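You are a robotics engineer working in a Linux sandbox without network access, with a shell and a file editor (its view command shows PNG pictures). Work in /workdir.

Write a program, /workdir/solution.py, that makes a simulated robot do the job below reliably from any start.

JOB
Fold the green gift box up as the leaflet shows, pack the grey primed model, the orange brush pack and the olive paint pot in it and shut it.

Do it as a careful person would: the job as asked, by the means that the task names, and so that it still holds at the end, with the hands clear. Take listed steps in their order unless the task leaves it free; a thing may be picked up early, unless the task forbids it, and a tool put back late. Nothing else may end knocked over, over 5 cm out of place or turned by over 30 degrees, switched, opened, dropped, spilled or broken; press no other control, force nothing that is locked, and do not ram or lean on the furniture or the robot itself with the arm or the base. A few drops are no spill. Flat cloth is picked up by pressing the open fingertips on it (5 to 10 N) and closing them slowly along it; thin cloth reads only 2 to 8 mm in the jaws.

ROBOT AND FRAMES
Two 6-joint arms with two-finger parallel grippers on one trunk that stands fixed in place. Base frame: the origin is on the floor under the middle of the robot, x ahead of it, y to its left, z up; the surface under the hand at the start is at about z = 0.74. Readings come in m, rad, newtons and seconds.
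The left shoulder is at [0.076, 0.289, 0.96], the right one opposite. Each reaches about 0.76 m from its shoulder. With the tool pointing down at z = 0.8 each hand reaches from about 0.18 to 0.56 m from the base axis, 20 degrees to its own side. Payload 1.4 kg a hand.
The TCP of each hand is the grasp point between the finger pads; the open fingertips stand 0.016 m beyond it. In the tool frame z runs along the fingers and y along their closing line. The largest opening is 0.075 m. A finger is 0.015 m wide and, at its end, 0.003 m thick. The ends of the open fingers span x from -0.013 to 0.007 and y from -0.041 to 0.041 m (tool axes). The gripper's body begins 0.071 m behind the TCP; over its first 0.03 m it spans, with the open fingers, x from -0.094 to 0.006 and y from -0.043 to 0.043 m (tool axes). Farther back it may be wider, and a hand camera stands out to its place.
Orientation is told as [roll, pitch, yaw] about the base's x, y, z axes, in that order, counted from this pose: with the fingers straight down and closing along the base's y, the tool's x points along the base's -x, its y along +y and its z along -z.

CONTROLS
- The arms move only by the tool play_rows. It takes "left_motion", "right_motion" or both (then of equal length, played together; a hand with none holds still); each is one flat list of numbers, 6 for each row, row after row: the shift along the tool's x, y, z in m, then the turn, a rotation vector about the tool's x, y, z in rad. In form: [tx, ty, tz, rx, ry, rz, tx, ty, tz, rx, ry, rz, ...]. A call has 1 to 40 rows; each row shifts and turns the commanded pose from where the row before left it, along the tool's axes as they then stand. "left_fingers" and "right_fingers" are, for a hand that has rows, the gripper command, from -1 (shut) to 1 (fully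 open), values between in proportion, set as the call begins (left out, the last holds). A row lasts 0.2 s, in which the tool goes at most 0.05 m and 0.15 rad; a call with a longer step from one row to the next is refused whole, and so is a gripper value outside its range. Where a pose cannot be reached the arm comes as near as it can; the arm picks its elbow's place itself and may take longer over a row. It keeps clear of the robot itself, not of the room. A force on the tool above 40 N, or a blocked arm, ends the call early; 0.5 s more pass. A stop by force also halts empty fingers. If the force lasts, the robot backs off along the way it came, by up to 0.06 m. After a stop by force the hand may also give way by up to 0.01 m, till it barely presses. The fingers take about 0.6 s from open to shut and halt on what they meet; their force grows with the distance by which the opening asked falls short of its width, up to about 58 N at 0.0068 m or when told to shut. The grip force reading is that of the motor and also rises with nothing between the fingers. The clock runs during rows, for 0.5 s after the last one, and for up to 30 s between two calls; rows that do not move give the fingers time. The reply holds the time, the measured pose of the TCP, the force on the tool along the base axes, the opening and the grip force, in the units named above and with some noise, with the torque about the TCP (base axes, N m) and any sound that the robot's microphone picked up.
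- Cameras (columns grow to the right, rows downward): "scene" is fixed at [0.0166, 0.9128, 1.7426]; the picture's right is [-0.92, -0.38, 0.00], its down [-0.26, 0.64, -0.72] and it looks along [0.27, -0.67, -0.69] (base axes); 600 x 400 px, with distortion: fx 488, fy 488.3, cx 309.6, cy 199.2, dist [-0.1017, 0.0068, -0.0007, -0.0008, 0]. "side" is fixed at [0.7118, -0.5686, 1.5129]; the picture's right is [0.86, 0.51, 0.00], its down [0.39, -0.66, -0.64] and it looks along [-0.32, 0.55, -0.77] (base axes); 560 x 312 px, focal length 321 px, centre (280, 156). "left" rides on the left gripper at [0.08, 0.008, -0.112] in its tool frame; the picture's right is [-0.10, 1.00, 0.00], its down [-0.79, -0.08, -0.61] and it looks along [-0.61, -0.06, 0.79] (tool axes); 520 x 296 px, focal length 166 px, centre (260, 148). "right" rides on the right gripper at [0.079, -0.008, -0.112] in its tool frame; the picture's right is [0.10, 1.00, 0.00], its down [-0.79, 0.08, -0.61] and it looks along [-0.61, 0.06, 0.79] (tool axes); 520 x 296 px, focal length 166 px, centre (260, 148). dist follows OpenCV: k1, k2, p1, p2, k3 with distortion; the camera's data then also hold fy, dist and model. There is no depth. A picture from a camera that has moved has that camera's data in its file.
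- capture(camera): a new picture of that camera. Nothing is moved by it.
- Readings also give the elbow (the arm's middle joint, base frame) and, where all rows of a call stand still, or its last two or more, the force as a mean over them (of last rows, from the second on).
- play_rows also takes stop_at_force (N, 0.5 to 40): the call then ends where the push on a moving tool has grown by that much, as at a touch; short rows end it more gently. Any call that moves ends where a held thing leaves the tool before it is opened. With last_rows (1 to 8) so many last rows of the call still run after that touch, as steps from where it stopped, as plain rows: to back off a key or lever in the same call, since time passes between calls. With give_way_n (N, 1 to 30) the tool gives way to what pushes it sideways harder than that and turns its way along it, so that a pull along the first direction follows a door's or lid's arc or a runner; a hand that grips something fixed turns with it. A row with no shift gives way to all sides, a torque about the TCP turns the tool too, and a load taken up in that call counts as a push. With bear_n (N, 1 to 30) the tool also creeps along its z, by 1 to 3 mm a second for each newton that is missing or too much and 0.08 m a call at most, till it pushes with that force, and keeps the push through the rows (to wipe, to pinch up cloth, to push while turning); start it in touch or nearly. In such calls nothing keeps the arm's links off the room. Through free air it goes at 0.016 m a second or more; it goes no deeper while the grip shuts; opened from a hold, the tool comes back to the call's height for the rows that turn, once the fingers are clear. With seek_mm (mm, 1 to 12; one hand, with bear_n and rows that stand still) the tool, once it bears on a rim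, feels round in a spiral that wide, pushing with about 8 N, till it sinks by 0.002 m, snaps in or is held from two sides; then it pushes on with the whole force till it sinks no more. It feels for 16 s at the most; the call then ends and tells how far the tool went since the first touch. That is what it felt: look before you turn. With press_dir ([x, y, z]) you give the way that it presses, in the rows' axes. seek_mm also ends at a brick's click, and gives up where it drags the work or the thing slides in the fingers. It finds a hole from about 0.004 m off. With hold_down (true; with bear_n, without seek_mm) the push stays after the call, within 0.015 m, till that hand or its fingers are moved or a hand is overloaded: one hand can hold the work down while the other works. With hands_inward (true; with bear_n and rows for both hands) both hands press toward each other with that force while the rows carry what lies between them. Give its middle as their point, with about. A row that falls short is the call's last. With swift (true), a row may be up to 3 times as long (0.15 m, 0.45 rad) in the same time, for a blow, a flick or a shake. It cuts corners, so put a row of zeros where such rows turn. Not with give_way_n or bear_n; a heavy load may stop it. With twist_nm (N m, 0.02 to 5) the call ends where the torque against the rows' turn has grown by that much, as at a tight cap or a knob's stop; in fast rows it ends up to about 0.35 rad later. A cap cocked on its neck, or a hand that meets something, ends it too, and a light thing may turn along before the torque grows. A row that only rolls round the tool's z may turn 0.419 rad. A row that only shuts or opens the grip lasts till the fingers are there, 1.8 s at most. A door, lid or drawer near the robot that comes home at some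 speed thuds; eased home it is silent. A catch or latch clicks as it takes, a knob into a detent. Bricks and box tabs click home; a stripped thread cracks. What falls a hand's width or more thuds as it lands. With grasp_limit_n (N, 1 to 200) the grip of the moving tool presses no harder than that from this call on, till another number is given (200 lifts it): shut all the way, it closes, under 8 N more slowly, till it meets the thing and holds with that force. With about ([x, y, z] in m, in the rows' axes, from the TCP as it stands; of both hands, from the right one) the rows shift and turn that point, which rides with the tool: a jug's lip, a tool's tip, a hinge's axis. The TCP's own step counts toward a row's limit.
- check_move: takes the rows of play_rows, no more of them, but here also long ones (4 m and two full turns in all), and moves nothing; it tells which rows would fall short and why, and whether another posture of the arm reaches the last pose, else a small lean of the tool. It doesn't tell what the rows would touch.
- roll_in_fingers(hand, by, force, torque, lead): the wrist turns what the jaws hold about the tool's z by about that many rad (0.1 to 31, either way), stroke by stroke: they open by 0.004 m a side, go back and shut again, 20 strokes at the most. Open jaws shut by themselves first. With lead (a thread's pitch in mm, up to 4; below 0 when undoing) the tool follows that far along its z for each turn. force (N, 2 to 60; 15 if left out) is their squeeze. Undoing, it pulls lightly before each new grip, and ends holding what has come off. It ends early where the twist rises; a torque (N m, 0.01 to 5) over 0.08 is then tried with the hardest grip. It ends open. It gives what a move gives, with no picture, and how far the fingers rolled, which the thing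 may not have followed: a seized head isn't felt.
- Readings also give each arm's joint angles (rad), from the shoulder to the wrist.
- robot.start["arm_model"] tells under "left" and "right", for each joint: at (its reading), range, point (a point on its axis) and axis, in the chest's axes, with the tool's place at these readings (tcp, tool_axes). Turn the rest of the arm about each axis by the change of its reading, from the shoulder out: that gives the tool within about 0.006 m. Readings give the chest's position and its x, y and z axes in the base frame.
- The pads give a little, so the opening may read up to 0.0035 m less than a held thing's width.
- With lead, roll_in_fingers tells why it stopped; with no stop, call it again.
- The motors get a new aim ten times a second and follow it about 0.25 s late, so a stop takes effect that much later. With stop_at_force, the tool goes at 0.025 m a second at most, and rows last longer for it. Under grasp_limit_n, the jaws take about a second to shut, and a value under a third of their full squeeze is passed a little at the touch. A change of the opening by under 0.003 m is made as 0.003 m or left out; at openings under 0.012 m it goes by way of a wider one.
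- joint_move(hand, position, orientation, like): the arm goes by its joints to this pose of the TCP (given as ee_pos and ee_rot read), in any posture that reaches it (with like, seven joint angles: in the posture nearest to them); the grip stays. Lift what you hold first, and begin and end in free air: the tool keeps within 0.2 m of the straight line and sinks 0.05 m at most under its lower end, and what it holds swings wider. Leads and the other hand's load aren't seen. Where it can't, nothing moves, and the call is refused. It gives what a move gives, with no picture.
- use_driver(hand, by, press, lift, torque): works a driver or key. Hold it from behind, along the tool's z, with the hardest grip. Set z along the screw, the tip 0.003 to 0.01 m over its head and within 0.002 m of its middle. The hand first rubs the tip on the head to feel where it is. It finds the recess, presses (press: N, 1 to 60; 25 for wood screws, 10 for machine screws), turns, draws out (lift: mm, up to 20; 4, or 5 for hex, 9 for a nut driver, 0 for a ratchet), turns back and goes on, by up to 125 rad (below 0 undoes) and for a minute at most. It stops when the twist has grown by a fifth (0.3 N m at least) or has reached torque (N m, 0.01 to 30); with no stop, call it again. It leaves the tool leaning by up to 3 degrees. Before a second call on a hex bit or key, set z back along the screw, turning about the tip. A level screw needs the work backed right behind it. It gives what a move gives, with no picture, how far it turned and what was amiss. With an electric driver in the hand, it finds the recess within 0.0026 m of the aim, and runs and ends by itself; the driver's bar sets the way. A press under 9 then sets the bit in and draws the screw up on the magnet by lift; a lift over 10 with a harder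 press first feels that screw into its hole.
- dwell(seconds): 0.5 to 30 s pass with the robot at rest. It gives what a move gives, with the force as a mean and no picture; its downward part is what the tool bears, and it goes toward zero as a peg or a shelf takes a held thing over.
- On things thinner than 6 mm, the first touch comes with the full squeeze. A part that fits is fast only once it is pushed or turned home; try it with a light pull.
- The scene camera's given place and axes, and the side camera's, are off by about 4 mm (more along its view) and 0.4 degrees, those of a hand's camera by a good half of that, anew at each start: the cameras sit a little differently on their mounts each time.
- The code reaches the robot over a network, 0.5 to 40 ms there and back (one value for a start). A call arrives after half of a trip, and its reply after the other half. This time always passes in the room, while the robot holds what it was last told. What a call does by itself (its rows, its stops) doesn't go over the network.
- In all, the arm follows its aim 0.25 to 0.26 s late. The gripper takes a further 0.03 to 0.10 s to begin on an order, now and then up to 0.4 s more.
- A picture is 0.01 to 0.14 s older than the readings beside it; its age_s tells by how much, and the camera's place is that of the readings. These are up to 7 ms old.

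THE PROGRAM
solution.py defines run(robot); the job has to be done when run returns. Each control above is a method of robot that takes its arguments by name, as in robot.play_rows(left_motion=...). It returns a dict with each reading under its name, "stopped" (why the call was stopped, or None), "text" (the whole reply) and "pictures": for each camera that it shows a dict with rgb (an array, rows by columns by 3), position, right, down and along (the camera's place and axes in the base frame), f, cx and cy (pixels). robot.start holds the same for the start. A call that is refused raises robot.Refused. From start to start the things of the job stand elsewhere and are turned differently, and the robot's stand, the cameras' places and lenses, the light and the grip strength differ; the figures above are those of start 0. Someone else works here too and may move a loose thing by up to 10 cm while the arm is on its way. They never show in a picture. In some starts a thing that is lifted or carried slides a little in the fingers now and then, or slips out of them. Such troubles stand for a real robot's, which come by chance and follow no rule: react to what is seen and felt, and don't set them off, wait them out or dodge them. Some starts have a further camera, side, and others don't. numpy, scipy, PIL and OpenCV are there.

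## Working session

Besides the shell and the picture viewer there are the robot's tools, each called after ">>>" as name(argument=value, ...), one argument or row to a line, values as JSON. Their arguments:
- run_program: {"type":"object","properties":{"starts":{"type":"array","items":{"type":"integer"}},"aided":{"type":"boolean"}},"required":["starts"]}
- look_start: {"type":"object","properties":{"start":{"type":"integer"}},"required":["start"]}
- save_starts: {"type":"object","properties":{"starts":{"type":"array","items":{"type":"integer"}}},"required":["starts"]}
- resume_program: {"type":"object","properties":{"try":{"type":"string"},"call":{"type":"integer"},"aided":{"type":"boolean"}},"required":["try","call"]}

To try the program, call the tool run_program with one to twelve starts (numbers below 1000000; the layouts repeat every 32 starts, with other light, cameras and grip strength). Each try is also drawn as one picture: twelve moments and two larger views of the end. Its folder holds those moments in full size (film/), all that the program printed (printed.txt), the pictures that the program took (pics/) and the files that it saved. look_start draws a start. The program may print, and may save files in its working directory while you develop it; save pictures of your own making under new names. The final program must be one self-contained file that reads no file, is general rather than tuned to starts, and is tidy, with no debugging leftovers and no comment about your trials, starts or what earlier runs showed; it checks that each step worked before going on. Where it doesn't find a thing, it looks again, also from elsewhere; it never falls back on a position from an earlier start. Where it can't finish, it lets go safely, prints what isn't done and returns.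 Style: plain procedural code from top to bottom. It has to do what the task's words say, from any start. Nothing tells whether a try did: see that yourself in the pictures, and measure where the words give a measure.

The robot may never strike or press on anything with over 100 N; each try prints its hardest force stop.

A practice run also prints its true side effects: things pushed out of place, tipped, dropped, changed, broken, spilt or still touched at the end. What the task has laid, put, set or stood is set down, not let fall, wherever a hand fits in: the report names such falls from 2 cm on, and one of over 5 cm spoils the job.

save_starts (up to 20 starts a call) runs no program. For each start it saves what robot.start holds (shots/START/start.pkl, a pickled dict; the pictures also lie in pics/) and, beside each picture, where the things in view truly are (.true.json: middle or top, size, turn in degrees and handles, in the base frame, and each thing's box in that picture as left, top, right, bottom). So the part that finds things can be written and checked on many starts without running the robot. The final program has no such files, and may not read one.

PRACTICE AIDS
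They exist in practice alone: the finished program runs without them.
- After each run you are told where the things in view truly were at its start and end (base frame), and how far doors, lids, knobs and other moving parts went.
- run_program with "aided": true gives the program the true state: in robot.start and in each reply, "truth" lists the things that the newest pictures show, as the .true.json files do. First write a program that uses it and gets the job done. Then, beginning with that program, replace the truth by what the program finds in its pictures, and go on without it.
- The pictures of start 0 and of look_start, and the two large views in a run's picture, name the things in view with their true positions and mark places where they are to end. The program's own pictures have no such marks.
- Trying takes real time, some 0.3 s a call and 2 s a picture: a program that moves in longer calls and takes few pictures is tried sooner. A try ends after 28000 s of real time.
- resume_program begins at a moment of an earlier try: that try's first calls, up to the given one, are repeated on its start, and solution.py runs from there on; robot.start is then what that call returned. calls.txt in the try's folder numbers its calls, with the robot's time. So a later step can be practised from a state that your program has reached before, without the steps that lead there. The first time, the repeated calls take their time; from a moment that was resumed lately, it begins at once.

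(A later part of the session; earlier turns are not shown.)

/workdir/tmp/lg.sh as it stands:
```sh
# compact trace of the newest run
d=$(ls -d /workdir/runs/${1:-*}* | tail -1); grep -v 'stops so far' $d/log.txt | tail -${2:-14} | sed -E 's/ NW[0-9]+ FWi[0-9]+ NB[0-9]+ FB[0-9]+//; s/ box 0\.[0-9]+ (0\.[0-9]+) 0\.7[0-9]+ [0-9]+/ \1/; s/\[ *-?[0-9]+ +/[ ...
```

>>> run_program(
  starts=[22,23,24,25,26,27,28,29,30,31,1,3],
  aided=true,
)

```text
start 22: the program ran to its end; ended at 1443 s after 698 calls; force stops 0; side effects: none; picture: runs/119_start22/film.png
truly, at the start (base frame, m): green gift box middle [0.38, 0.076, 0.741], turned 2.0 degrees; grey primed model middle [0.477, -0.145, 0.757], turned -62.0 degrees; green gift box inside top [0.38, 0.078, 0.743], turned 2.0 degrees; orange brush pack middle [0.321, -0.212, 0.75], turned 0.0 degrees; olive paint pot middle [0.309, -0.15, 0.756], turned -64.0 degrees; green gift box left side middle [0.264, 0.073, 0.741], turned to 0.0 degrees (shut 90.0, open 0.0); green gift box left back ear middle [0.261, 0.173, 0.741], turned to 0.0 degrees (shut 90.0, open 0.0); green gift box back wall middle [0.377, 0.177, 0.741], turned to -0.0 degrees (shut 90.0, open 0.0); green gift box inner wall middle [0.384, -0.081, 0.741], turned to -0.0 degrees (shut 90.0, open 0.0); green gift box wall top middle [0.383, -0.053, 0.741], turned to -0.0 degrees (shut 90.0, open 0.0); green gift box left front ear middle [0.267, -0.03, 0.741], turned to -0.0 degrees (shut 90.0, open 0.0); green gift box front wall middle [0.383, -0.025, 0.741], turned to -0.0 degrees (shut 90.0, open 0.0); green gift box left lid wing middle [0.268, 0.273, 0.741], turned to 0.0 degrees (shut 90.0, open 0.0); green gift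 box lid middle [0.374, 0.273, 0.741], turned to 0.0 degrees (shut 90.0, open 0.0); green gift box right side middle [0.496, 0.079, 0.741], turned to 0.0 degrees (shut 90.0, open 0.0); green gift box right back ear middle [0.493, 0.18, 0.741], turned to 0.0 degrees (shut 90.0, open 0.0)
truly, at the end (base frame, m): green gift box middle [0.415, 0.052, 0.741], turned 19.0 degrees; grey primed model middle [0.409, 0.084, 0.76], turned -71.0 degrees; green gift box inside top [0.414, 0.053, 0.743], turned 19.0 degrees; orange brush pack middle [0.407, 0.017, 0.753], turned 19.0 degrees; olive paint pot middle [0.476, 0.046, 0.759], turned -5.0 degrees; blue box lid middle [0.436, -0.545, 0.757], turned -90.0 degrees; green gift box back wall middle [0.389, 0.125, 0.766], turned to 87.6 degrees (shut 90.0, open 0.0); green gift box left back ear middle [0.33, 0.1, 0.766], turned to 89.5 degrees (shut 90.0, open 0.0); green gift box right back ear middle [0.451, 0.142, 0.766], turned to 89.4 degrees (shut 90.0, open 0.0); green gift box lid middle [0.412, 0.058, 0.787], turned to 95.0 degrees (shut 90.0, open 0.0)
truly, parts that move: green gift box left side turns from 90 (shut) to 0 (open) degrees: 0 at the start, 0 to 155.4 on the way, 90.9 at the end; green gift box left back ear turns from 90 (shut) to 0 (open) degrees: 0 at the start, -54.9 to 148.3 on the way, 89.5 at the end; green gift box back wall turns from 90 (shut) to 0 (open) degrees: -0 at the start, -1.8 to 90.5 on the way, 87.6 at the end; green gift box inner wall turns from 90 (shut) to 0 (open) degrees: -0 at the start, -4.3 to 109.4 on the way, 100.7 at the end; green gift box wall top turns from 90 (shut) to 0 (open) degrees: -0 at the start, -0.2 to 96.3 on the way, 78.3 at the end; green gift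 box left front ear turns from 90 (shut) to 0 (open) degrees: -0 at the start, -54.6 to 129.5 on the way, 89.6 at the end; green gift box front wall turns from 90 (shut) to 0 (open) degrees: -0 at the start, -5.7 to 90.5 on the way, 89.6 at the end; green gift box left lid wing turns from 90 (shut) to 0 (open) degrees: 0 at the start, 0 to 149 on the way, 88.5 at the end
done shut_box 698 box 0.419 0.040 17 off [  3.7 -12.2  -1.6] NB=85(90) FB=86(89) BW=88 LID=92(95) NW=90 FWi=90 FL=88(85)

start 23: the program ran to its end; ended at 1415 s after 700 calls; force stops 0; side effects: none; picture: runs/119_start23/film.png
truly, at the start (base frame, m): green gift box middle [0.397, 0.153, 0.741], turned 14.0 degrees; grey primed model middle [0.583, -0.209, 0.757], turned -24.0 degrees; green gift box inside top [0.396, 0.155, 0.743], turned 14.0 degrees; orange brush pack middle [0.433, -0.266, 0.75], turned 172.0 degrees; olive paint pot middle [0.479, -0.165, 0.756], turned -175.0 degrees; green gift box left side middle [0.284, 0.125, 0.741], turned to 0.0 degrees (shut 90.0, open 0.0); green gift box left front ear middle [0.309, 0.026, 0.741], turned to -0.0 degrees (shut 90.0, open 0.0); green gift box left back ear middle [0.26, 0.223, 0.741], turned to 0.0 degrees (shut 90.0, open 0.0); green gift box inner wall middle [0.434, 0.001, 0.741], turned to -0.0 degrees (shut 90.0, open 0.0); green gift box front wall middle [0.421, 0.055, 0.741], turned to -0.0 degrees (shut 90.0, open 0.0); green gift box wall top middle [0.428, 0.028, 0.741], turned to -0.0 degrees (shut 90.0, open 0.0); green gift box back wall middle [0.372, 0.251, 0.741], turned to -0.0 degrees (shut 90.0, open 0.0); green gift box left lid wing middle [0.246, 0.322, 0.741], turned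 to 0.0 degrees (shut 90.0, open 0.0); green gift box lid middle [0.349, 0.344, 0.741], turned to 0.0 degrees (shut 90.0, open 0.0); green gift box right side middle [0.509, 0.181, 0.741], turned to 0.0 degrees (shut 90.0, open 0.0); green gift box right front ear middle [0.534, 0.081, 0.741], turned to -0.0 degrees (shut 90.0, open 0.0)
truly, at the end (base frame, m): green gift box middle [0.427, 0.041, 0.741], turned 18.0 degrees; grey primed model middle [0.423, 0.071, 0.76], turned 109.0 degrees; green gift box inside top [0.426, 0.042, 0.743], turned 18.0 degrees; orange brush pack middle [0.418, 0.006, 0.753], turned -163.0 degrees; olive paint pot middle [0.49, 0.033, 0.759], turned -157.0 degrees; blue box lid middle [0.436, -0.595, 0.757], turned -90.0 degrees; green gift box back wall middle [0.402, 0.115, 0.766], turned to 87.6 degrees (shut 90.0, open 0.0); green gift box left back ear middle [0.344, 0.091, 0.765], turned to 89.5 degrees (shut 90.0, open 0.0); green gift box right back ear middle [0.465, 0.131, 0.766], turned to 89.4 degrees (shut 90.0, open 0.0)
truly, parts that move: green gift box left side turns from 90 (shut) to 0 (open) degrees: 0 at the start, 0 to 159.7 on the way, 91.4 at the end; green gift box left front ear turns from 90 (shut) to 0 (open) degrees: -0 at the start, -69 to 130.4 on the way, 89.6 at the end; green gift box left back ear turns from 90 (shut) to 0 (open) degrees: 0 at the start, -69.4 to 149.2 on the way, 89.5 at the end; green gift box inner wall turns from 90 (shut) to 0 (open) degrees: -0 at the start, -1.9 to 108.9 on the way, 96.3 at the end; green gift box front wall turns from 90 (shut) to 0 (open) degrees: -0 at the start, -5.4 to 90.5 on the way, 89.5 at the end; green gift box wall top turns from 90 (shut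) to 0 (open) degrees: -0 at the start, -2.7 to 96.8 on the way, 83 at the end; green gift box back wall turns from 90 (shut) to 0 (open) degrees: -0 at the start, -3 to 90.5 on the way, 87.6 at the end; green gift box left lid wing turns from 90 (shut) to 0 (open) degrees: 0 at the start, 0 to 149.3 on the way, 89.2 at the end
done shut_box 700 box 0.422 0.036 18 off [-5.  -5.  -0.2] NB=86(90) FB=86(89) BW=87 LID=93 NW=90 FWi=91 FL=88(84)

start 24: the program ran to its end; ended at 1523 s after 713 calls; force stops 2, the hardest at 40 N; side effects: none; picture: runs/119_start24/film.png
truly, at the start (base frame, m): green gift box middle [0.394, 0.052, 0.741], turned 35.0 degrees; grey primed model middle [0.63, -0.187, 0.757], turned -103.0 degrees; green gift box inside top [0.393, 0.053, 0.743], turned 35.0 degrees; orange brush pack middle [0.397, -0.269, 0.75], turned -101.0 degrees; olive paint pot middle [0.587, -0.34, 0.756], turned 168.0 degrees; green gift box left back ear middle [0.242, 0.067, 0.741], turned to 0.0 degrees (shut 90.0, open 0.0); green gift box left side middle [0.3, -0.016, 0.741], turned to 0.0 degrees (shut 90.0, open 0.0); green gift box back wall middle [0.336, 0.134, 0.741], turned to -0.0 degrees (shut 90.0, open 0.0); green gift box left front ear middle [0.359, -0.099, 0.741], turned to -0.0 degrees (shut 90.0, open 0.0); green gift box left lid wing middle [0.192, 0.154, 0.741], turned to 0.0 degrees (shut 90.0, open 0.0); green gift box lid middle [0.28, 0.213, 0.741], turned to -0.0 degrees (shut 90.0, open 0.0); green gift box front wall middle [0.453, -0.031, 0.741], turned to -0.0 degrees (shut 90.0, open 0.0); green gift box wall top middle [0.469, -0.053, 0.741], turned to -0.0 degrees (shut 90.0, open 0.0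); green gift box inner wall middle [0.485, -0.076, 0.741], turned to -0.0 degrees (shut 90.0, open 0.0); green gift box right back ear middle [0.43, 0.201, 0.741], turned to 0.0 degrees (shut 90.0, open 0.0); green gift box right side middle [0.489, 0.119, 0.741], turned to 0.0 degrees (shut 90.0, open 0.0)
truly, at the end (base frame, m): green gift box middle [0.417, 0.042, 0.741], turned 19.0 degrees; grey primed model middle [0.418, 0.071, 0.76], turned -71.0 degrees; green gift box inside top [0.417, 0.043, 0.743], turned 19.0 degrees; orange brush pack middle [0.41, 0.01, 0.753], turned -162.0 degrees; olive paint pot middle [0.48, 0.037, 0.759], turned 67.0 degrees; blue box lid middle [0.436, -0.645, 0.757], turned -90.0 degrees; green gift box back wall middle [0.393, 0.115, 0.766], turned to 89.0 degrees (shut 90.0, open 0.0); green gift box left back ear middle [0.334, 0.091, 0.765], turned to 89.6 degrees (shut 90.0, open 0.0); green gift box right back ear middle [0.455, 0.132, 0.766], turned to 89.5 degrees (shut 90.0, open 0.0); green gift box lid middle [0.416, 0.047, 0.787], turned to 93.5 degrees (shut 90.0, open 0.0); green gift box left front ear middle [0.382, -0.048, 0.765], turned to 89.6 degrees (shut 90.0, open 0.0)
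truly, parts that move: green gift box left back ear turns from 90 (shut) to 0 (open) degrees: 0 at the start, -55.6 to 148.5 on the way, 89.6 at the end; green gift box left side turns from 90 (shut) to 0 (open) degrees: 0 at the start, 0 to 155.6 on the way, 91.2 at the end; green gift box back wall turns from 90 (shut) to 0 (open) degrees: -0 at the start, -2.3 to 90.5 on the way, 89 at the end; green gift box left front ear turns from 90 (shut) to 0 (open) degrees: -0 at the start, -55.2 to 129.8 on the way, 89.6 at the end; green gift box left lid wing turns from 90 (shut) to 0 (open) degrees: 0 at the start, 0 to 149.9 on the way, 89.4 at the end; green gift box lid turns from 90 (shut) to 0 (open) degrees: -0 at the start, -3.3 to 94.1 on the way, 93.5 at the end; green gift box front wall turns from 90 (shut) to 0 (open) degrees: -0 at the start, -6.1 to 90.5 on the way, 89.6 at the end; green gift box wall top turns from 90 (shut) to 0 (open) degrees: -0 at the start, -0.7 to 97.5 on the way, 78.5 at the end
done shut_box 713 box 0.417 0.039 19 off [-0.4 -3.4 -0.4] NB=86(90) FB=86(90) BW=89 LID=91(94) NW=90 FWi=92 FL=88

start 25: the program ran to its end; ended at 1504 s after 720 calls; force stops 0; side effects: none; picture: runs/119_start25/film.png
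truly, at the start (base frame, m): green gift box middle [0.496, 0.253, 0.741], turned -20.0 degrees; grey primed model middle [0.587, -0.053, 0.757], turned 16.0 degrees; green gift box inside top [0.497, 0.254, 0.743], turned -20.0 degrees; orange brush pack middle [0.439, -0.076, 0.75], turned 25.0 degrees; olive paint pot middle [0.608, -0.164, 0.756], turned 99.0 degrees; green gift box left front ear middle [0.353, 0.195, 0.741], turned to -0.0 degrees (shut 90.0, open 0.0); green gift box left side middle [0.387, 0.292, 0.741], turned to 0.0 degrees (shut 90.0, open 0.0); green gift box front wall middle [0.462, 0.157, 0.741], turned to -0.0 degrees (shut 90.0, open 0.0); green gift box wall top middle [0.453, 0.131, 0.741], turned to -0.0 degrees (shut 90.0, open 0.0); green gift box inner wall middle [0.444, 0.105, 0.741], turned to -0.0 degrees (shut 90.0, open 0.0); blue box lid middle [0.536, -0.495, 0.757], turned -90.0 degrees; green gift box left back ear middle [0.421, 0.386, 0.741], turned to 0.0 degrees (shut 90.0, open 0.0); green gift box back wall middle [0.53, 0.348, 0.741], turned to -0.0 degrees (shut 90.0, open 0.0); green gift box right front ear middle [0.571, 0.117, 0.741], turned to -0.0 degrees (shut 90.0, open 0.0); green gift box right side middle [0.606, 0.213, 0.741], turned to 0.0 degrees (shut 90.0, open 0.0); green gift box left lid wing middle [0.464, 0.477, 0.741], turned to 0.0 degrees (shut 90.0, open 0.0)
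truly, at the end (base frame, m): green gift box middle [0.437, 0.025, 0.741], turned 18.0 degrees; grey primed model middle [0.432, 0.054, 0.76], turned 108.0 degrees; green gift box inside top [0.437, 0.027, 0.743], turned 18.0 degrees; orange brush pack middle [0.43, -0.01, 0.753], turned 18.0 degrees; olive paint pot middle [0.501, 0.017, 0.759], turned 116.0 degrees; blue box lid middle [0.536, -0.495, 0.757], turned -90.0 degrees; green gift box back wall middle [0.414, 0.099, 0.766], turned to 87.6 degrees (shut 90.0, open 0.0); green gift box left back ear middle [0.354, 0.076, 0.766], turned to 89.4 degrees (shut 90.0, open 0.0); green gift box right back ear middle [0.476, 0.115, 0.766], turned to 89.4 degrees (shut 90.0, open 0.0); green gift box left front ear middle [0.4, -0.064, 0.766], turned to 89.6 degrees (shut 90.0, open 0.0)
truly, parts that move: green gift box left front ear turns from 90 (shut) to 0 (open) degrees: -0 at the start, -69.3 to 131.2 on the way, 89.6 at the end; green gift box left side turns from 90 (shut) to 0 (open) degrees: 0 at the start, 0 to 159.8 on the way, 90 at the end; green gift box front wall turns from 90 (shut) to 0 (open) degrees: -0 at the start, -5.1 to 90.5 on the way, 89.6 at the end; green gift box wall top turns from 90 (shut) to 0 (open) degrees: -0 at the start, -0.9 to 96.3 on the way, 78 at the end; green gift box inner wall turns from 90 (shut) to 0 (open) degrees: -0 at the start, -2.9 to 110.7 on the way, 101.5 at the end; green gift box left back ear turns from 90 (shut) to 0 (open) degrees: 0 at the start, -69.7 to 148.9 on the way, 89.4 at the end; green gift box back wall turns from 90 (shut) to 0 (open) degrees: -0 at the start, -3.9 to 90.5 on the way, 87.6 at the end; green gift box right front ear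 turns from 90 (shut) to 0 (open) degrees: -0 at the start, -32.1 to 130.2 on the way, 89.6 at the end
done shut_box 720 box 0.428 0.021 18 off [-9.3 -3.6 -0.3] NB=94(89) FB=86(89) BW=87 LID=93 NW=91 FWi=90 FL=88(84)

start 26: the program ran to its end; ended at 1552 s after 754 calls; force stops 1, the hardest at 40 N; side effects: none; picture: runs/119_start26/film.png
truly, at the start (base frame, m): green gift box middle [0.43, 0.246, 0.741], turned 150.0 degrees; grey primed model middle [0.523, -0.116, 0.757], turned 60.0 degrees; green gift box inside top [0.429, 0.244, 0.743], turned 150.0 degrees; orange brush pack middle [0.353, -0.215, 0.75], turned -54.0 degrees; olive paint pot middle [0.37, -0.118, 0.756], turned 54.0 degrees; green gift box back wall middle [0.378, 0.158, 0.741], turned to -0.0 degrees (shut 90.0, open 0.0); green gift box right back ear middle [0.279, 0.218, 0.741], turned to 0.0 degrees (shut 90.0, open 0.0); green gift box lid middle [0.33, 0.076, 0.741], turned to 0.0 degrees (shut 90.0, open 0.0); green gift box right side middle [0.33, 0.304, 0.741], turned to 0.0 degrees (shut 90.0, open 0.0); green gift box right lid wing middle [0.237, 0.126, 0.741], turned to 0.0 degrees (shut 90.0, open 0.0); green gift box lid flap middle [0.283, -0.003, 0.741], turned to 0.0 degrees (shut 90.0, open 0.0); green gift box left back ear middle [0.479, 0.1, 0.741], turned to 0.0 degrees (shut 90.0, open 0.0); green gift box left side middle [0.53, 0.187, 0.741], turned to 0.0 degrees (shut 90.0, open 0.0); green gift box left lid wing middle [0.419, 0.019, 0.741], turned to 0.0 degrees (shut 90.0, open 0.0); green gift box front wall middle [0.481, 0.333, 0.741], turned to -0.0 degrees (shut 90.0, open 0.0); green gift box right front ear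 middle [0.382, 0.393, 0.741], turned to -0.0 degrees (shut 90.0, open 0.0)
truly, at the end (base frame, m): green gift box middle [0.427, 0.04, 0.741], turned 18.0 degrees; grey primed model middle [0.42, 0.07, 0.76], turned 109.0 degrees; green gift box inside top [0.427, 0.042, 0.743], turned 18.0 degrees; orange brush pack middle [0.42, 0.005, 0.753], turned -162.0 degrees; olive paint pot middle [0.49, 0.034, 0.759], turned 131.0 degrees; blue box lid middle [0.436, -0.495, 0.757], turned -90.0 degrees; green gift box back wall middle [0.402, 0.114, 0.766], turned to 87.6 degrees (shut 90.0, open 0.0); green gift box left back ear middle [0.344, 0.09, 0.765], turned to 89.5 degrees (shut 90.0, open 0.0); green gift box right back ear middle [0.465, 0.13, 0.766], turned to 89.4 degrees (shut 90.0, open 0.0)
truly, parts that move: green gift box back wall turns from 90 (shut) to 0 (open) degrees: -0 at the start, -2.5 to 90.5 on the way, 87.6 at the end; green gift box right back ear turns from 90 (shut) to 0 (open) degrees: 0 at the start, -26.4 to 148.8 on the way, 89.4 at the end; green gift box lid turns from 90 (shut) to 0 (open) degrees: 0 at the start, -2.5 to 94.9 on the way, 94.9 at the end; green gift box right side turns from 90 (shut) to 0 (open) degrees: 0 at the start, 0 to 147.1 on the way, 89.7 at the end; green gift box right lid wing turns from 90 (shut) to 0 (open) degrees: 0 at the start, 0 to 150 on the way, 89.4 at the end; green gift box lid flap turns from 90 (shut) to 0 (open) degrees: 0 at the start, -1.4 to 117.9 on the way, 84.9 at the end; green gift box left back ear turns from 90 (shut) to 0 (open) degrees: 0 at the start, -69.1 to 149 on the way, 89.5 at the end; green gift box left side turns from 90 (shut) to 0 (open) degrees: 0 at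 the start, 0 to 159.6 on the way, 91.5 at the end
done shut_box 754 box 0.423 0.035 18 off [-3.5 -5.1 -0. ] NB=94(90) FB=86(89) WT=90(75) BW=88 LID=93 NW=90 FWi=91 FL=88(85)

start 27: the program ran to its end; ended at 1448 s after 705 calls; force stops 0; side effects: none; picture: runs/119_start27/film.png
truly, at the start (base frame, m): green gift box middle [0.485, 0.121, 0.741], turned -3.0 degrees; grey primed model middle [0.608, -0.052, 0.757], turned 138.0 degrees; green gift box inside top [0.485, 0.123, 0.743], turned -3.0 degrees; orange brush pack middle [0.447, -0.169, 0.75], turned -17.0 degrees; olive paint pot middle [0.492, -0.099, 0.756], turned -84.0 degrees; green gift box left side middle [0.369, 0.127, 0.741], turned to 0.0 degrees (shut 90.0, open 0.0); green gift box left front ear middle [0.364, 0.025, 0.741], turned to -0.0 degrees (shut 90.0, open 0.0); green gift box left back ear middle [0.374, 0.228, 0.741], turned to 0.0 degrees (shut 90.0, open 0.0); blue box lid middle [0.486, -0.495, 0.757], turned -90.0 degrees; green gift box front wall middle [0.48, 0.02, 0.741], turned to -0.0 degrees (shut 90.0, open 0.0); green gift box back wall middle [0.49, 0.222, 0.741], turned to 0.0 degrees (shut 90.0, open 0.0); green gift box wall top middle [0.478, -0.008, 0.741], turned to 0.0 degrees (shut 90.0, open 0.0); green gift box left lid wing middle [0.39, 0.327, 0.741], turned to 0.0 degrees (shut 90.0, open 0.0); green gift box inner wall middle [0.477, -0.035, 0.741], turned to 0.0 degrees (shut 90.0, open 0.0); green gift box lid middle [0.495, 0.318, 0.741], turned to 0.0 degrees (shut 90.0, open 0.0); green gift box right side middle [0.601, 0.115, 0.741], turned to -0.0 degrees (shut 90.0, open 0.0)
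truly, at the end (base frame, m): green gift box middle [0.422, 0.034, 0.741], turned 16.0 degrees; grey primed model middle [0.416, 0.065, 0.76], turned 107.0 degrees; green gift box inside top [0.422, 0.036, 0.743], turned 16.0 degrees; orange brush pack middle [0.409, -0.002, 0.753], turned 16.0 degrees; olive paint pot middle [0.486, 0.025, 0.759], turned -47.0 degrees; blue box lid middle [0.486, -0.495, 0.757], turned -90.0 degrees; green gift box back wall middle [0.401, 0.109, 0.766], turned to 87.6 degrees (shut 90.0, open 0.0); green gift box left back ear middle [0.341, 0.087, 0.765], turned to 89.5 degrees (shut 90.0, open 0.0); green gift box right back ear middle [0.463, 0.122, 0.766], turned to 89.4 degrees (shut 90.0, open 0.0); green gift box left front ear middle [0.383, -0.054, 0.765], turned to 89.6 degrees (shut 90.0, open 0.0)
truly, parts that move: green gift box left side turns from 90 (shut) to 0 (open) degrees: 0 at the start, 0 to 161.2 on the way, 91.5 at the end; green gift box left front ear turns from 90 (shut) to 0 (open) degrees: -0 at the start, -74.4 to 129.2 on the way, 89.6 at the end; green gift box left back ear turns from 90 (shut) to 0 (open) degrees: 0 at the start, -74.8 to 149.9 on the way, 89.5 at the end; green gift box front wall turns from 90 (shut) to 0 (open) degrees: -0 at the start, -6.1 to 90.5 on the way, 89.5 at the end; green gift box back wall turns from 90 (shut) to 0 (open) degrees: 0 at the start, -1.8 to 90.5 on the way, 87.6 at the end; green gift box wall top turns from 90 (shut) to 0 (open) degrees: 0 at the start, -1.8 to 89.9 on the way, 78.6 at the end; green gift box left lid wing turns from 90 (shut) to 0 (open) degrees: 0 at the start, 0 to 149.3 on the way, 89.1 at the end; green gift box inner wall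 turns from 90 (shut) to 0 (open) degrees: 0 at the start, -2.8 to 109.7 on the way, 100.4 at the end
done shut_box 705 box 0.420 0.040 18 off [-2.3  5.7  1.7] NB=87(90) FB=86(89) BW=88 LID=93 NW=90 FWi=91 FL=88(85)

start 28: the program ran to its end; ended at 1421 s after 706 calls; force stops 0; side effects: none; picture: runs/119_start28/film.png
truly, at the start (base frame, m): green gift box middle [0.382, 0.218, 0.741], turned -14.0 degrees; grey primed model middle [0.377, -0.047, 0.757], turned -141.0 degrees; green gift box inside top [0.382, 0.22, 0.743], turned -14.0 degrees; orange brush pack middle [0.545, -0.17, 0.75], turned 15.0 degrees; olive paint pot middle [0.336, -0.154, 0.756], turned -98.0 degrees; green gift box left side middle [0.269, 0.246, 0.741], turned to 0.0 degrees (shut 90.0, open 0.0); green gift box front wall middle [0.358, 0.12, 0.741], turned to -0.0 degrees (shut 90.0, open 0.0); green gift box left front ear middle [0.245, 0.146, 0.741], turned to -0.0 degrees (shut 90.0, open 0.0); green gift box wall top middle [0.351, 0.093, 0.741], turned to -0.0 degrees (shut 90.0, open 0.0); green gift box back wall middle [0.406, 0.317, 0.741], turned to -0.0 degrees (shut 90.0, open 0.0); green gift box inner wall middle [0.344, 0.066, 0.741], turned to -0.0 degrees (shut 90.0, open 0.0); green gift box left back ear middle [0.293, 0.344, 0.741], turned to 0.0 degrees (shut 90.0, open 0.0); green gift box right side middle [0.495, 0.19, 0.741], turned to 0.0 degrees (shut 90.0, open 0.0); green gift box right front ear middle [0.47, 0.091, 0.741], turned to -0.0 degrees (shut 90.0, open 0.0); green gift box right back ear middle [0.519, 0.288, 0.741], turned to 0.0 degrees (shut 90.0, open 0.0); green gift box lid middle [0.429, 0.41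, 0.741], turned to 0.0 degrees (shut 90.0, open 0.0)
truly, at the end (base frame, m): green gift box middle [0.414, 0.037, 0.741], turned 16.0 degrees; grey primed model middle [0.412, 0.071, 0.76], turned -74.0 degrees; green gift box inside top [0.413, 0.038, 0.743], turned 16.0 degrees; orange brush pack middle [0.4, 0.002, 0.753], turned 15.0 degrees; olive paint pot middle [0.477, 0.027, 0.759], turned -60.0 degrees; blue box lid middle [0.436, -0.495, 0.757], turned -90.0 degrees; green gift box back wall middle [0.393, 0.112, 0.766], turned to 87.5 degrees (shut 90.0, open 0.0); green gift box left back ear middle [0.333, 0.091, 0.765], turned to 89.5 degrees (shut 90.0, open 0.0); green gift box lid middle [0.412, 0.044, 0.788], turned to 94.3 degrees (shut 90.0, open 0.0)
truly, parts that move: green gift box left side turns from 90 (shut) to 0 (open) degrees: 0 at the start, 0 to 160.8 on the way, 91.5 at the end; green gift box front wall turns from 90 (shut) to 0 (open) degrees: -0 at the start, -4.8 to 90.5 on the way, 89.4 at the end; green gift box left front ear turns from 90 (shut) to 0 (open) degrees: -0 at the start, -73 to 130 on the way, 89.6 at the end; green gift box wall top turns from 90 (shut) to 0 (open) degrees: -0 at the start, -2.1 to 95.7 on the way, 90.3 at the end; green gift box back wall turns from 90 (shut) to 0 (open) degrees: -0 at the start, -2 to 90.5 on the way, 87.5 at the end; green gift box inner wall turns from 90 (shut) to 0 (open) degrees: -0 at the start, -2.3 to 108.4 on the way, 88.8 at the end; green gift box left back ear turns from 90 (shut) to 0 (open) degrees: 0 at the start, -73.4 to 149.1 on the way, 89.5 at the end; green gift box right side turns from 90 (shut) to 0 (open) degrees: 0 at the start, -0.4 to 147.3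 on the way, 89.8 at the end
done shut_box 706 box 0.416 0.044 17 off [1.9 7.3 1.4] NB=86(90) FB=85(89) BW=88 LID=92 NW=90 FWi=91 FL=88(85)

start 29: the program ran to its end; ended at 1597 s after 768 calls; force stops 0; side effects: none; picture: runs/119_start29/film.png
truly, at the start (base frame, m): green gift box middle [0.458, 0.079, 0.741], turned 1.0 degrees; grey primed model middle [0.489, -0.271, 0.757], turned -101.0 degrees; green gift box inside top [0.458, 0.081, 0.743], turned 1.0 degrees; orange brush pack middle [0.387, -0.167, 0.75], turned 24.0 degrees; olive paint pot middle [0.551, -0.167, 0.756], turned -37.0 degrees; green gift box left side middle [0.342, 0.076, 0.741], turned to 0.0 degrees (shut 90.0, open 0.0); green gift box left back ear middle [0.34, 0.177, 0.741], turned to 0.0 degrees (shut 90.0, open 0.0); green gift box left front ear middle [0.345, -0.026, 0.741], turned to -0.0 degrees (shut 90.0, open 0.0); green gift box back wall middle [0.456, 0.18, 0.741], turned to -0.0 degrees (shut 90.0, open 0.0); green gift box front wall middle [0.461, -0.022, 0.741], turned to -0.0 degrees (shut 90.0, open 0.0); green gift box left lid wing middle [0.348, 0.277, 0.741], turned to 0.0 degrees (shut 90.0, open 0.0); green gift box wall top middle [0.461, -0.05, 0.741], turned to -0.0 degrees (shut 90.0, open 0.0); green gift box inner wall middle [0.462, -0.077, 0.741], turned to 0.0 degrees (shut 90.0, open 0.0); green gift box lid middle [0.454, 0.276, 0.741], turned to 0.0 degrees (shut 90.0, open 0.0); green gift box right side middle [0.575, 0.082, 0.741], turned to 0.0 degrees (shut 90.0, open 0.0); green gift box right back ear middle [0.572, 0.182, 0.741], turned to 0.0 degrees (shut 90.0, open 0.0)
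truly, at the end (base frame, m): green gift box middle [0.422, 0.001, 0.741], turned 8.0 degrees; grey primed model middle [0.429, 0.03, 0.76], turned -83.0 degrees; green gift box inside top [0.422, 0.003, 0.743], turned 8.0 degrees; orange brush pack middle [0.409, -0.03, 0.753], turned 8.0 degrees; olive paint pot middle [0.483, -0.015, 0.759], turned 12.0 degrees; blue box lid middle [0.486, -0.645, 0.757], turned -90.0 degrees; green gift box left front ear middle [0.371, -0.08, 0.766], turned to 89.6 degrees (shut 90.0, open 0.0); green gift box left back ear middle [0.348, 0.065, 0.766], turned to 89.4 degrees (shut 90.0, open 0.0); green gift box lid flap middle [0.433, -0.077, 0.8], turned to 42.5 degrees (shut 90.0, open 0.0); green gift box back wall middle [0.411, 0.079, 0.766], turned to 86.7 degrees (shut 90.0, open 0.0); green gift box wall top middle [0.433, -0.071, 0.791], turned to 79.3 degrees (shut 90.0, open 0.0); green gift box front wall middle [0.433, -0.075, 0.766], turned to 89.5 degrees (shut 90.0, open 0.0)
truly, parts that move: green gift box left side turns from 90 (shut) to 0 (open) degrees: 0 at the start, 0 to 160 on the way, 90.5 at the end; green gift box left back ear turns from 90 (shut) to 0 (open) degrees: 0 at the start, -70.6 to 148.7 on the way, 89.4 at the end; green gift box left front ear turns from 90 (shut) to 0 (open) degrees: -0 at the start, -70.2 to 130 on the way, 89.6 at the end; green gift box back wall turns from 90 (shut) to 0 (open) degrees: -0 at the start, -2.2 to 91.1 on the way, 86.7 at the end; green gift box front wall turns from 90 (shut) to 0 (open) degrees: -0 at the start, -5.8 to 90.5 on the way, 89.5 at the end; green gift box left lid wing turns from 90 (shut) to 0 (open) degrees: 0 at the start, 0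 to 149 on the way, 88.2 at the end; green gift box wall top turns from 90 (shut) to 0 (open) degrees: -0 at the start, -0.7 to 83.6 on the way, 79.3 at the end; green gift box inner wall turns from 90 (shut) to 0 (open) degrees: 0 at the start, -3.6 to 111.4 on the way, 99.7 at the end
done shut_box 768 box 0.425 0.007 9 off [3.4 6.  1.2] NB=85(89) FB=91 BW=88 LID=83 NW=123(88) FWi=96(89) FL=44

start 30: the program ran to its end; ended at 1470 s after 727 calls; force stops 0; side effects: none; picture: runs/119_start30/film.png
truly, at the start (base frame, m): green gift box middle [0.408, 0.066, 0.741], turned -12.0 degrees; grey primed model middle [0.517, -0.165, 0.757], turned 39.0 degrees; green gift box inside top [0.408, 0.068, 0.743], turned -12.0 degrees; orange brush pack middle [0.312, -0.264, 0.75], turned -126.0 degrees; olive paint pot middle [0.305, -0.168, 0.756], turned 30.0 degrees; green gift box left side middle [0.294, 0.091, 0.741], turned to 0.0 degrees (shut 90.0, open 0.0); green gift box left back ear middle [0.316, 0.189, 0.741], turned to 0.0 degrees (shut 90.0, open 0.0); green gift box left front ear middle [0.273, -0.009, 0.741], turned to -0.0 degrees (shut 90.0, open 0.0); green gift box back wall middle [0.429, 0.165, 0.741], turned to -0.0 degrees (shut 90.0, open 0.0); green gift box front wall middle [0.386, -0.033, 0.741], turned to -0.0 degrees (shut 90.0, open 0.0); green gift box left lid wing middle [0.347, 0.284, 0.741], turned to 0.0 degrees (shut 90.0, open 0.0); green gift box wall top middle [0.38, -0.06, 0.741], turned to -0.0 degrees (shut 90.0, open 0.0); green gift box lid middle [0.45, 0.259, 0.741], turned to 0.0 degrees (shut 90.0, open 0.0); green gift box inner wall middle [0.374, -0.087, 0.741], turned to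 -0.0 degrees (shut 90.0, open 0.0); green gift box right side middle [0.521, 0.041, 0.741], turned to 0.0 degrees (shut 90.0, open 0.0); green gift box right back ear middle [0.543, 0.14, 0.741], turned to 0.0 degrees (shut 90.0, open 0.0)
truly, at the end (base frame, m): green gift box middle [0.41, 0.043, 0.741], turned 17.0 degrees; green gift box inside top [0.41, 0.045, 0.743], turned 17.0 degrees; orange brush pack middle [0.4, 0.009, 0.753], turned -162.0 degrees; olive paint pot middle [0.477, 0.037, 0.759], turned 7.0 degrees; blue box lid middle [0.436, -0.545, 0.757], turned -90.0 degrees; green gift box back wall middle [0.387, 0.117, 0.766], turned to 87.6 degrees (shut 90.0, open 0.0); green gift box left back ear middle [0.328, 0.094, 0.766], turned to 89.5 degrees (shut 90.0, open 0.0); green gift box right back ear middle [0.449, 0.132, 0.766], turned to 89.4 degrees (shut 90.0, open 0.0)
truly, parts that move: green gift box left side turns from 90 (shut) to 0 (open) degrees: 0 at the start, 0 to 160.1 on the way, 90.8 at the end; green gift box left back ear turns from 90 (shut) to 0 (open) degrees: 0 at the start, -70.7 to 149.6 on the way, 89.5 at the end; green gift box left front ear turns from 90 (shut) to 0 (open) degrees: -0 at the start, -70.3 to 129.9 on the way, 89.6 at the end; green gift box back wall turns from 90 (shut) to 0 (open) degrees: -0 at the start, -1.6 to 90.5 on the way, 87.6 at the end; green gift box front wall turns from 90 (shut) to 0 (open) degrees: -0 at the start, -5.6 to 90.5 on the way, 89.6 at the end; green gift box left lid wing turns from 90 (shut) to 0 (open) degrees: 0 at the start, 0 to 148.6 on the way, 88.7 at the end; green gift box wall top turns from 90 (shut) to 0 (open) degrees: -0 at the start, -0.9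 to 90.8 on the way, 75.7 at the end; green gift box lid turns from 90 (shut) to 0 (open) degrees: 0 at the start, -2.9 to 95 on the way, 95 at the end
done shut_box 727 box 0.415 0.044 18 off [4.9 0.5 0.9] NB=86(90) FB=86(89) WT=90(76) BW=88 LID=93 NW=90 FWi=91 FL=88(85)

start 31: the program ran to its end; ended at 1460 s after 692 calls; force stops 0; side effects: none; picture: runs/119_start31/film.png
truly, at the start (base frame, m): green gift box middle [0.43, 0.302, 0.741], turned -3.0 degrees; grey primed model middle [0.613, -0.021, 0.757], turned 62.0 degrees; green gift box inside top [0.43, 0.303, 0.743], turned -3.0 degrees; orange brush pack middle [0.427, -0.061, 0.75], turned -42.0 degrees; olive paint pot middle [0.394, 0.035, 0.756], turned -171.0 degrees; blue box lid middle [0.436, -0.445, 0.757], turned -90.0 degrees; green gift box left front ear middle [0.309, 0.206, 0.741], turned to -0.0 degrees (shut 90.0, open 0.0); green gift box left side middle [0.314, 0.308, 0.741], turned to 0.0 degrees (shut 90.0, open 0.0); green gift box front wall middle [0.425, 0.201, 0.741], turned to -0.0 degrees (shut 90.0, open 0.0); green gift box wall top middle [0.423, 0.173, 0.741], turned to -0.0 degrees (shut 90.0, open 0.0); green gift box inner wall middle [0.422, 0.145, 0.741], turned to -0.0 degrees (shut 90.0, open 0.0); green gift box left back ear middle [0.32, 0.409, 0.741], turned to 0.0 degrees (shut 90.0, open 0.0); green gift box back wall middle [0.436, 0.403, 0.741], turned to -0.0 degrees (shut 90.0, open 0.0); green gift box right front ear middle [0.54, 0.193, 0.741], turned to -0.0 degrees (shut 90.0, open 0.0); green gift box right side middle [0.546, 0.295, 0.741], turned to 0.0 degrees (shut 90.0, open 0.0); green gift box left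 lid wing middle [0.335, 0.507, 0.741], turned to 0.0 degrees (shut 90.0, open 0.0)
truly, at the end (base frame, m): green gift box middle [0.431, 0.039, 0.741], turned 17.0 degrees; green gift box inside top [0.431, 0.04, 0.743], turned 17.0 degrees; orange brush pack middle [0.42, 0.005, 0.753], turned 16.0 degrees; olive paint pot middle [0.493, 0.032, 0.759], turned -53.0 degrees; blue box lid middle [0.436, -0.445, 0.757], turned -90.0 degrees; green gift box back wall middle [0.409, 0.113, 0.766], turned to 87.8 degrees (shut 90.0, open 0.0); green gift box left back ear middle [0.349, 0.091, 0.765], turned to 89.5 degrees (shut 90.0, open 0.0); green gift box right back ear middle [0.471, 0.128, 0.766], turned to 89.4 degrees (shut 90.0, open 0.0); green gift box left front ear middle [0.393, -0.049, 0.765], turned to 89.6 degrees (shut 90.0, open 0.0)
truly, parts that move: green gift box left front ear turns from 90 (shut) to 0 (open) degrees: -0 at the start, -70.2 to 130.8 on the way, 89.6 at the end; green gift box left side turns from 90 (shut) to 0 (open) degrees: 0 at the start, 0 to 160 on the way, 91.5 at the end; green gift box front wall turns from 90 (shut) to 0 (open) degrees: -0 at the start, -3.1 to 90.5 on the way, 89.6 at the end; green gift box wall top turns from 90 (shut) to 0 (open) degrees: -0 at the start, -2.5 to 92.4 on the way, 76.3 at the end; green gift box inner wall turns from 90 (shut) to 0 (open) degrees: -0 at the start, -1.5 to 111.5 on the way, 103 at the end; green gift box left back ear turns from 90 (shut) to 0 (open) degrees: 0 at the start, -70.6 to 149.4 on the way, 89.5 at the end; green gift box back wall turns from 90 (shut) to 0 (open) degrees: -0 at the start, -1.5 to 90.5 on the way, 87.8 at the end; green gift box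 right front ear turns from 90 (shut) to 0 (open) degrees: -0 at the start, -28.2 to 130.1 on the way, 89.6 at the end
done shut_box 692 box 0.417 0.042 18 off [-14.4   2.8   0.6] NB=86(90) FB=86(89) BW=89 LID=92(95) NW=89 FWi=92 FL=88(85)

start 1: the program ran to its end; ended at 1427 s after 691 calls; force stops 0; side effects: none; picture: runs/119_start1/film.png
truly, at the start (base frame, m): green gift box middle [0.515, 0.249, 0.741], turned 12.0 degrees; grey primed model middle [0.428, -0.08, 0.757], turned -170.0 degrees; green gift box inside top [0.514, 0.25, 0.743], turned 12.0 degrees; orange brush pack middle [0.648, -0.198, 0.75], turned 149.0 degrees; olive paint pot middle [0.51, -0.099, 0.756], turned -142.0 degrees; green gift box left side middle [0.401, 0.224, 0.741], turned to 0.0 degrees (shut 90.0, open 0.0); green gift box left front ear middle [0.423, 0.124, 0.741], turned to -0.0 degrees (shut 90.0, open 0.0); blue box lid middle [0.486, -0.545, 0.757], turned -90.0 degrees; green gift box left back ear middle [0.38, 0.322, 0.741], turned to 0.0 degrees (shut 90.0, open 0.0); green gift box front wall middle [0.536, 0.15, 0.741], turned to -0.0 degrees (shut 90.0, open 0.0); green gift box wall top middle [0.542, 0.123, 0.741], turned to -0.0 degrees (shut 90.0, open 0.0); green gift box inner wall middle [0.548, 0.096, 0.741], turned to 0.0 degrees (shut 90.0, open 0.0); green gift box left lid wing middle [0.368, 0.422, 0.741], turned to 0.0 degrees (shut 90.0, open 0.0); green gift box back wall middle [0.493, 0.348, 0.741], turned to -0.0 degrees (shut 90.0, open 0.0); green gift box lid middle [0.472, 0.441, 0.741], turned to 0.0 degrees (shut 90.0, open 0.0); green gift box right side middle [0.628, 0.274, 0.741], turned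 to 0.0 degrees (shut 90.0, open 0.0)
truly, at the end (base frame, m): green gift box middle [0.413, 0.047, 0.741], turned 18.0 degrees; grey primed model middle [0.406, 0.078, 0.76], turned 108.0 degrees; green gift box inside top [0.412, 0.049, 0.743], turned 18.0 degrees; orange brush pack middle [0.405, 0.016, 0.753], turned -161.0 degrees; olive paint pot middle [0.476, 0.042, 0.759], turned -144.0 degrees; blue box lid middle [0.486, -0.545, 0.757], turned -90.0 degrees; green gift box back wall middle [0.388, 0.121, 0.766], turned to 87.5 degrees (shut 90.0, open 0.0); green gift box left back ear middle [0.329, 0.097, 0.766], turned to 89.5 degrees (shut 90.0, open 0.0); green gift box right back ear middle [0.45, 0.137, 0.766], turned to 89.4 degrees (shut 90.0, open 0.0)
truly, parts that move: green gift box left side turns from 90 (shut) to 0 (open) degrees: 0 at the start, 0 to 159.6 on the way, 90.4 at the end; green gift box left front ear turns from 90 (shut) to 0 (open) degrees: -0 at the start, -68.9 to 129.8 on the way, 89.6 at the end; green gift box left back ear turns from 90 (shut) to 0 (open) degrees: 0 at the start, -69.3 to 150.3 on the way, 89.5 at the end; green gift box front wall turns from 90 (shut) to 0 (open) degrees: -0 at the start, -5.6 to 90.5 on the way, 89.5 at the end; green gift box wall top turns from 90 (shut) to 0 (open) degrees: -0 at the start, -0.2 to 95.8 on the way, 81.2 at the end; green gift box inner wall turns from 90 (shut) to 0 (open) degrees: 0 at the start, -4.3 to 111.7 on the way, 98.2 at the end; green gift box left lid wing turns from 90 (shut) to 0 (open) degrees: 0 at the start, 0 to 148.4 on the way, 88.7 at the end; green gift box back wall turns from 90 (shut) to 0 (open) degrees: -0 at the start, -1.6 to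 90.5 on the way, 87.5 at the end
done shut_box 691 box 0.417 0.041 17 off [ 3.5 -6.2 -0.7] NB=86(90) FB=86(89) BW=88 LID=92 NW=90 FWi=90 FL=88(85)

start 3: the program ran to its end; ended at 1440 s after 699 calls; force stops 0; side effects: none; picture: runs/119_start3/film.png
truly, at the start (base frame, m): green gift box middle [0.514, 0.041, 0.741], turned 18.0 degrees; grey primed model middle [0.625, -0.25, 0.757], turned 164.0 degrees; green gift box inside top [0.513, 0.043, 0.743], turned 18.0 degrees; orange brush pack middle [0.468, -0.269, 0.75], turned -89.0 degrees; olive paint pot middle [0.54, -0.267, 0.756], turned -40.0 degrees; green gift box left back ear middle [0.372, 0.101, 0.741], turned to 0.0 degrees (shut 90.0, open 0.0); green gift box left lid wing middle [0.351, 0.199, 0.741], turned to 0.0 degrees (shut 90.0, open 0.0); green gift box left side middle [0.403, 0.005, 0.741], turned to 0.0 degrees (shut 90.0, open 0.0); green gift box back wall middle [0.482, 0.137, 0.741], turned to -0.0 degrees (shut 90.0, open 0.0); green gift box lid middle [0.452, 0.228, 0.741], turned to 0.0 degrees (shut 90.0, open 0.0); green gift box left front ear middle [0.435, -0.092, 0.741], turned to -0.0 degrees (shut 90.0, open 0.0); green gift box lid flap middle [0.424, 0.315, 0.741], turned to 0.0 degrees (shut 90.0, open 0.0); green gift box front wall middle [0.545, -0.055, 0.741], turned to -0.0 degrees (shut 90.0, open 0.0); green gift box right back ear middle [0.593, 0.173, 0.741], turned to 0.0 degrees (shut 90.0, open 0.0); green gift box right lid wing middle [0.552, 0.264, 0.741], turned to 0.0 degrees (shut 90.0, open 0.0); green gift box wall top middle [0.554, -0.082, 0.741], turned to -0.0 degrees (shut 90.0, open 0.0)
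truly, at the end (base frame, m): green gift box middle [0.441, 0.011, 0.741], turned 16.0 degrees; grey primed model middle [0.439, 0.039, 0.76], turned 105.0 degrees; green gift box inside top [0.441, 0.013, 0.743], turned 16.0 degrees; orange brush pack middle [0.433, -0.02, 0.753], turned -164.0 degrees; olive paint pot middle [0.506, 0.004, 0.759], turned -23.0 degrees; blue box lid middle [0.536, -0.645, 0.757], turned -90.0 degrees; green gift box left back ear middle [0.36, 0.064, 0.765], turned to 89.6 degrees (shut 90.0, open 0.0); green gift box back wall middle [0.42, 0.085, 0.766], turned to 89.1 degrees (shut 90.0, open 0.0); green gift box left front ear middle [0.402, -0.076, 0.766], turned to 89.6 degrees (shut 90.0, open 0.0); green gift box right back ear middle [0.483, 0.099, 0.766], turned to 89.5 degrees (shut 90.0, open 0.0)
truly, parts that move: green gift box left back ear turns from 90 (shut) to 0 (open) degrees: 0 at the start, -56.9 to 149.1 on the way, 89.6 at the end; green gift box left lid wing turns from 90 (shut) to 0 (open) degrees: 0 at the start, 0 to 148.8 on the way, 89 at the end; green gift box left side turns from 90 (shut) to 0 (open) degrees: 0 at the start, 0 to 156 on the way, 91 at the end; green gift box back wall turns from 90 (shut) to 0 (open) degrees: -0 at the start, -1.7 to 90.5 on the way, 89.1 at the end; green gift box lid turns from 90 (shut) to 0 (open) degrees: 0 at the start, -2.7 to 93.6 on the way, 93.6 at the end; green gift box left front ear turns from 90 (shut) to 0 (open) degrees: -0 at the start, -56.5 to 129.9 on the way, 89.6 at the end; green gift box lid flap turns from 90 (shut) to 0 (open) degrees: 0 at the start, -2.6 to 118.3 on the way, 86 at the end; green gift box front wall turns from 90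 (shut) to 0 (open) degrees: -0 at the start, -5.6 to 90.5 on the way, 89.7 at the end
done shut_box 699 box 0.442 0.019 18 off [1.4 8.  1.6] NB=86(90) FB=86(90) WT=90(74) IW=90(105) BW=89 LID=91 NW=90 FWi=91 FL=88
```

```bash
cd /workdir && mkdir -p tmp/src_119 && cp src/*.py tmp/src_119/; grep -H '!!' runs/119_start*/log.txt | sed -E 's/runs\/119_//; s/\/log.txt//; s/; the commanded pose is now the measured one//; s/\(the readings are from after the stop\)//' | cut -c1-200; echo; grep -v "stops so" runs/119_start29/log.txt | awk '/## 8/{f=1} f{print}' | grep -vE "glance|sight_item|carry_item" | sed -E 's/off \[[^]]*\]//; s/NB=.*BW/BW/' | cut -c1-150
```

```text
start23:710s !! Miss left hand out of reach, approached as far as the arm can: row 6 (row 6: joint 4 at its end (1 is at the shoulder); short by 0.009 m and 0.07 rad) ['straighten:1790', 'arrive:868',
start23:1201s !! Miss the brush pack is not between the fingers ['carry_item:1447']
start24:759s !! Miss stopped in row 2 (left hand): the force on the tool passed its limit at 40 N  ['roll_in:1822', 'follow:837', 'play:726']
start24:905s !! Miss stopped in row 1 (right hand): the force on the tool passed its limit at 40 N  ['roll_in:1829', 'release:1669', 'play:726']
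start25:792s !! Miss right hand out of reach, approached as far as the arm can: row 1 (row 1: the arm can't take that pose from this posture; short by 0.0 m and 0.052 rad) ['raise_front:1781', 'releas
start26:384s !! Miss stopped in row 1 (left hand): the force on the tool passed its limit at 40 N  ['raise_far_side:1709', 'grip_side:1689', 'grip_card:1663', 'follow:837']
start30:806s !! Miss left hand out of reach, approached as far as the arm can: row 5 (row 5: joint 4 at its end (1 is at the shoulder); short by 0.005 m and 0.035 rad) ['straighten:1790', 'arrive:868'

888s ## 8 fold_lid call 389 real 998
888s twist far wing 105 0
888s   best_place 0.80 [0.42  0.04  0.297]
888s move_box [0.42  0.04  0.297]
906s   look box 0.423 0.041 17  BW=38 LID=-0 FL=-1
906s   prepare l0:0.80 r17:0.80
938s   look box 0.422 0.040 18  BW=37 LID=-1 FWi=53 FL=-1
938s twist far wing 152 20
938s   prepare l47:0.50 r7:0.72
989s   look box 0.426 0.039 18  BW=19 LID=4(7) FWi=90 FL=-0
989s twist near wing 105 0
989s   best_place 0.80 [0.435 0.06  0.177]
989s move_box [0.435 0.06  0.177]
1006s   look box 0.436 0.059 10  BW=18 LID=5 FWi=88 FL=1
1006s   prepare l52:0.80 r17:0.80
1042s   look box 0.437 0.058 10  BW=18 LID=4 NW=51 FWi=89 FL=-1
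1042s twist near wing 152 20
1042s   best_place 0.80 [0.42  0.04  0.537]
1042s move_box [0.42  0.04  0.537]
1058s   look box 0.420 0.041 31  BW=17 LID=5 NW=51 FWi=90 FL=1
1062s   prepare l17:0.80 r17:0.80
1114s   look box 0.420 0.041 32  BW=11 LID=3(7) NW=90 FWi=90 FL=3(-0)
1114s twist flap 120 0
1114s   best_place 0.80 [0.42  0.04  0.297]
1114s move_box [0.42  0.04  0.297]
1130s   look box 0.418 0.040 17  BW=11 LID=4(7) NW=90 FWi=90 FL=1
1130s   prepare l5:0.80 r7:0.80
1163s   look box 0.417 0.041 18  BW=12 LID=3(7) NW=90 FWi=89 FL=64(59)
1163s ## 9 pack_items call 554 real 1338
1196s   look box 0.418 0.041 18  BW=13(10) LID=2(7) NW=90 FWi=90 FL=65(59)
1228s   look box 0.417 0.041 18  BW=13(10) LID=1(7) NW=90 FWi=90 FL=65(59)
1262s   look box 0.417 0.041 18  BW=14(10) LID=1(7) NW=90 FWi=90 FL=65(59)
1262s ## 10 shut_box call 626 real 1418
1262s shut
1262s   best_place 0.80 [0.42  0.02  0.177]
1262s move_box [0.42  0.02  0.177]
1278s   look box 0.418 0.021 10  BW=13 LID=1(7) NW=90 FWi=87(89) FL=68(59)
1282s   prepare l1:0.58 r7:0.80
1383s   look box 0.428 0.004 9  BW=50 LID=35(38) NW=91 FWi=90 FL=77
1383s shut
1383s   prepare l2:0.80 r7:0.80
1484s   look box 0.428 0.004 9  BW=53 LID=51 NW=89 FWi=93(89) FL=53(48)
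1484s shut
1484s   prepare l3:0.80 r7:0.80
  >> play_rows 1506.5 heard: click, click
1584s   look box 0.425 0.007 9  BW=88 LID=83 NW=123(88) FWi=96(89) FL=44
1584s let_go
```

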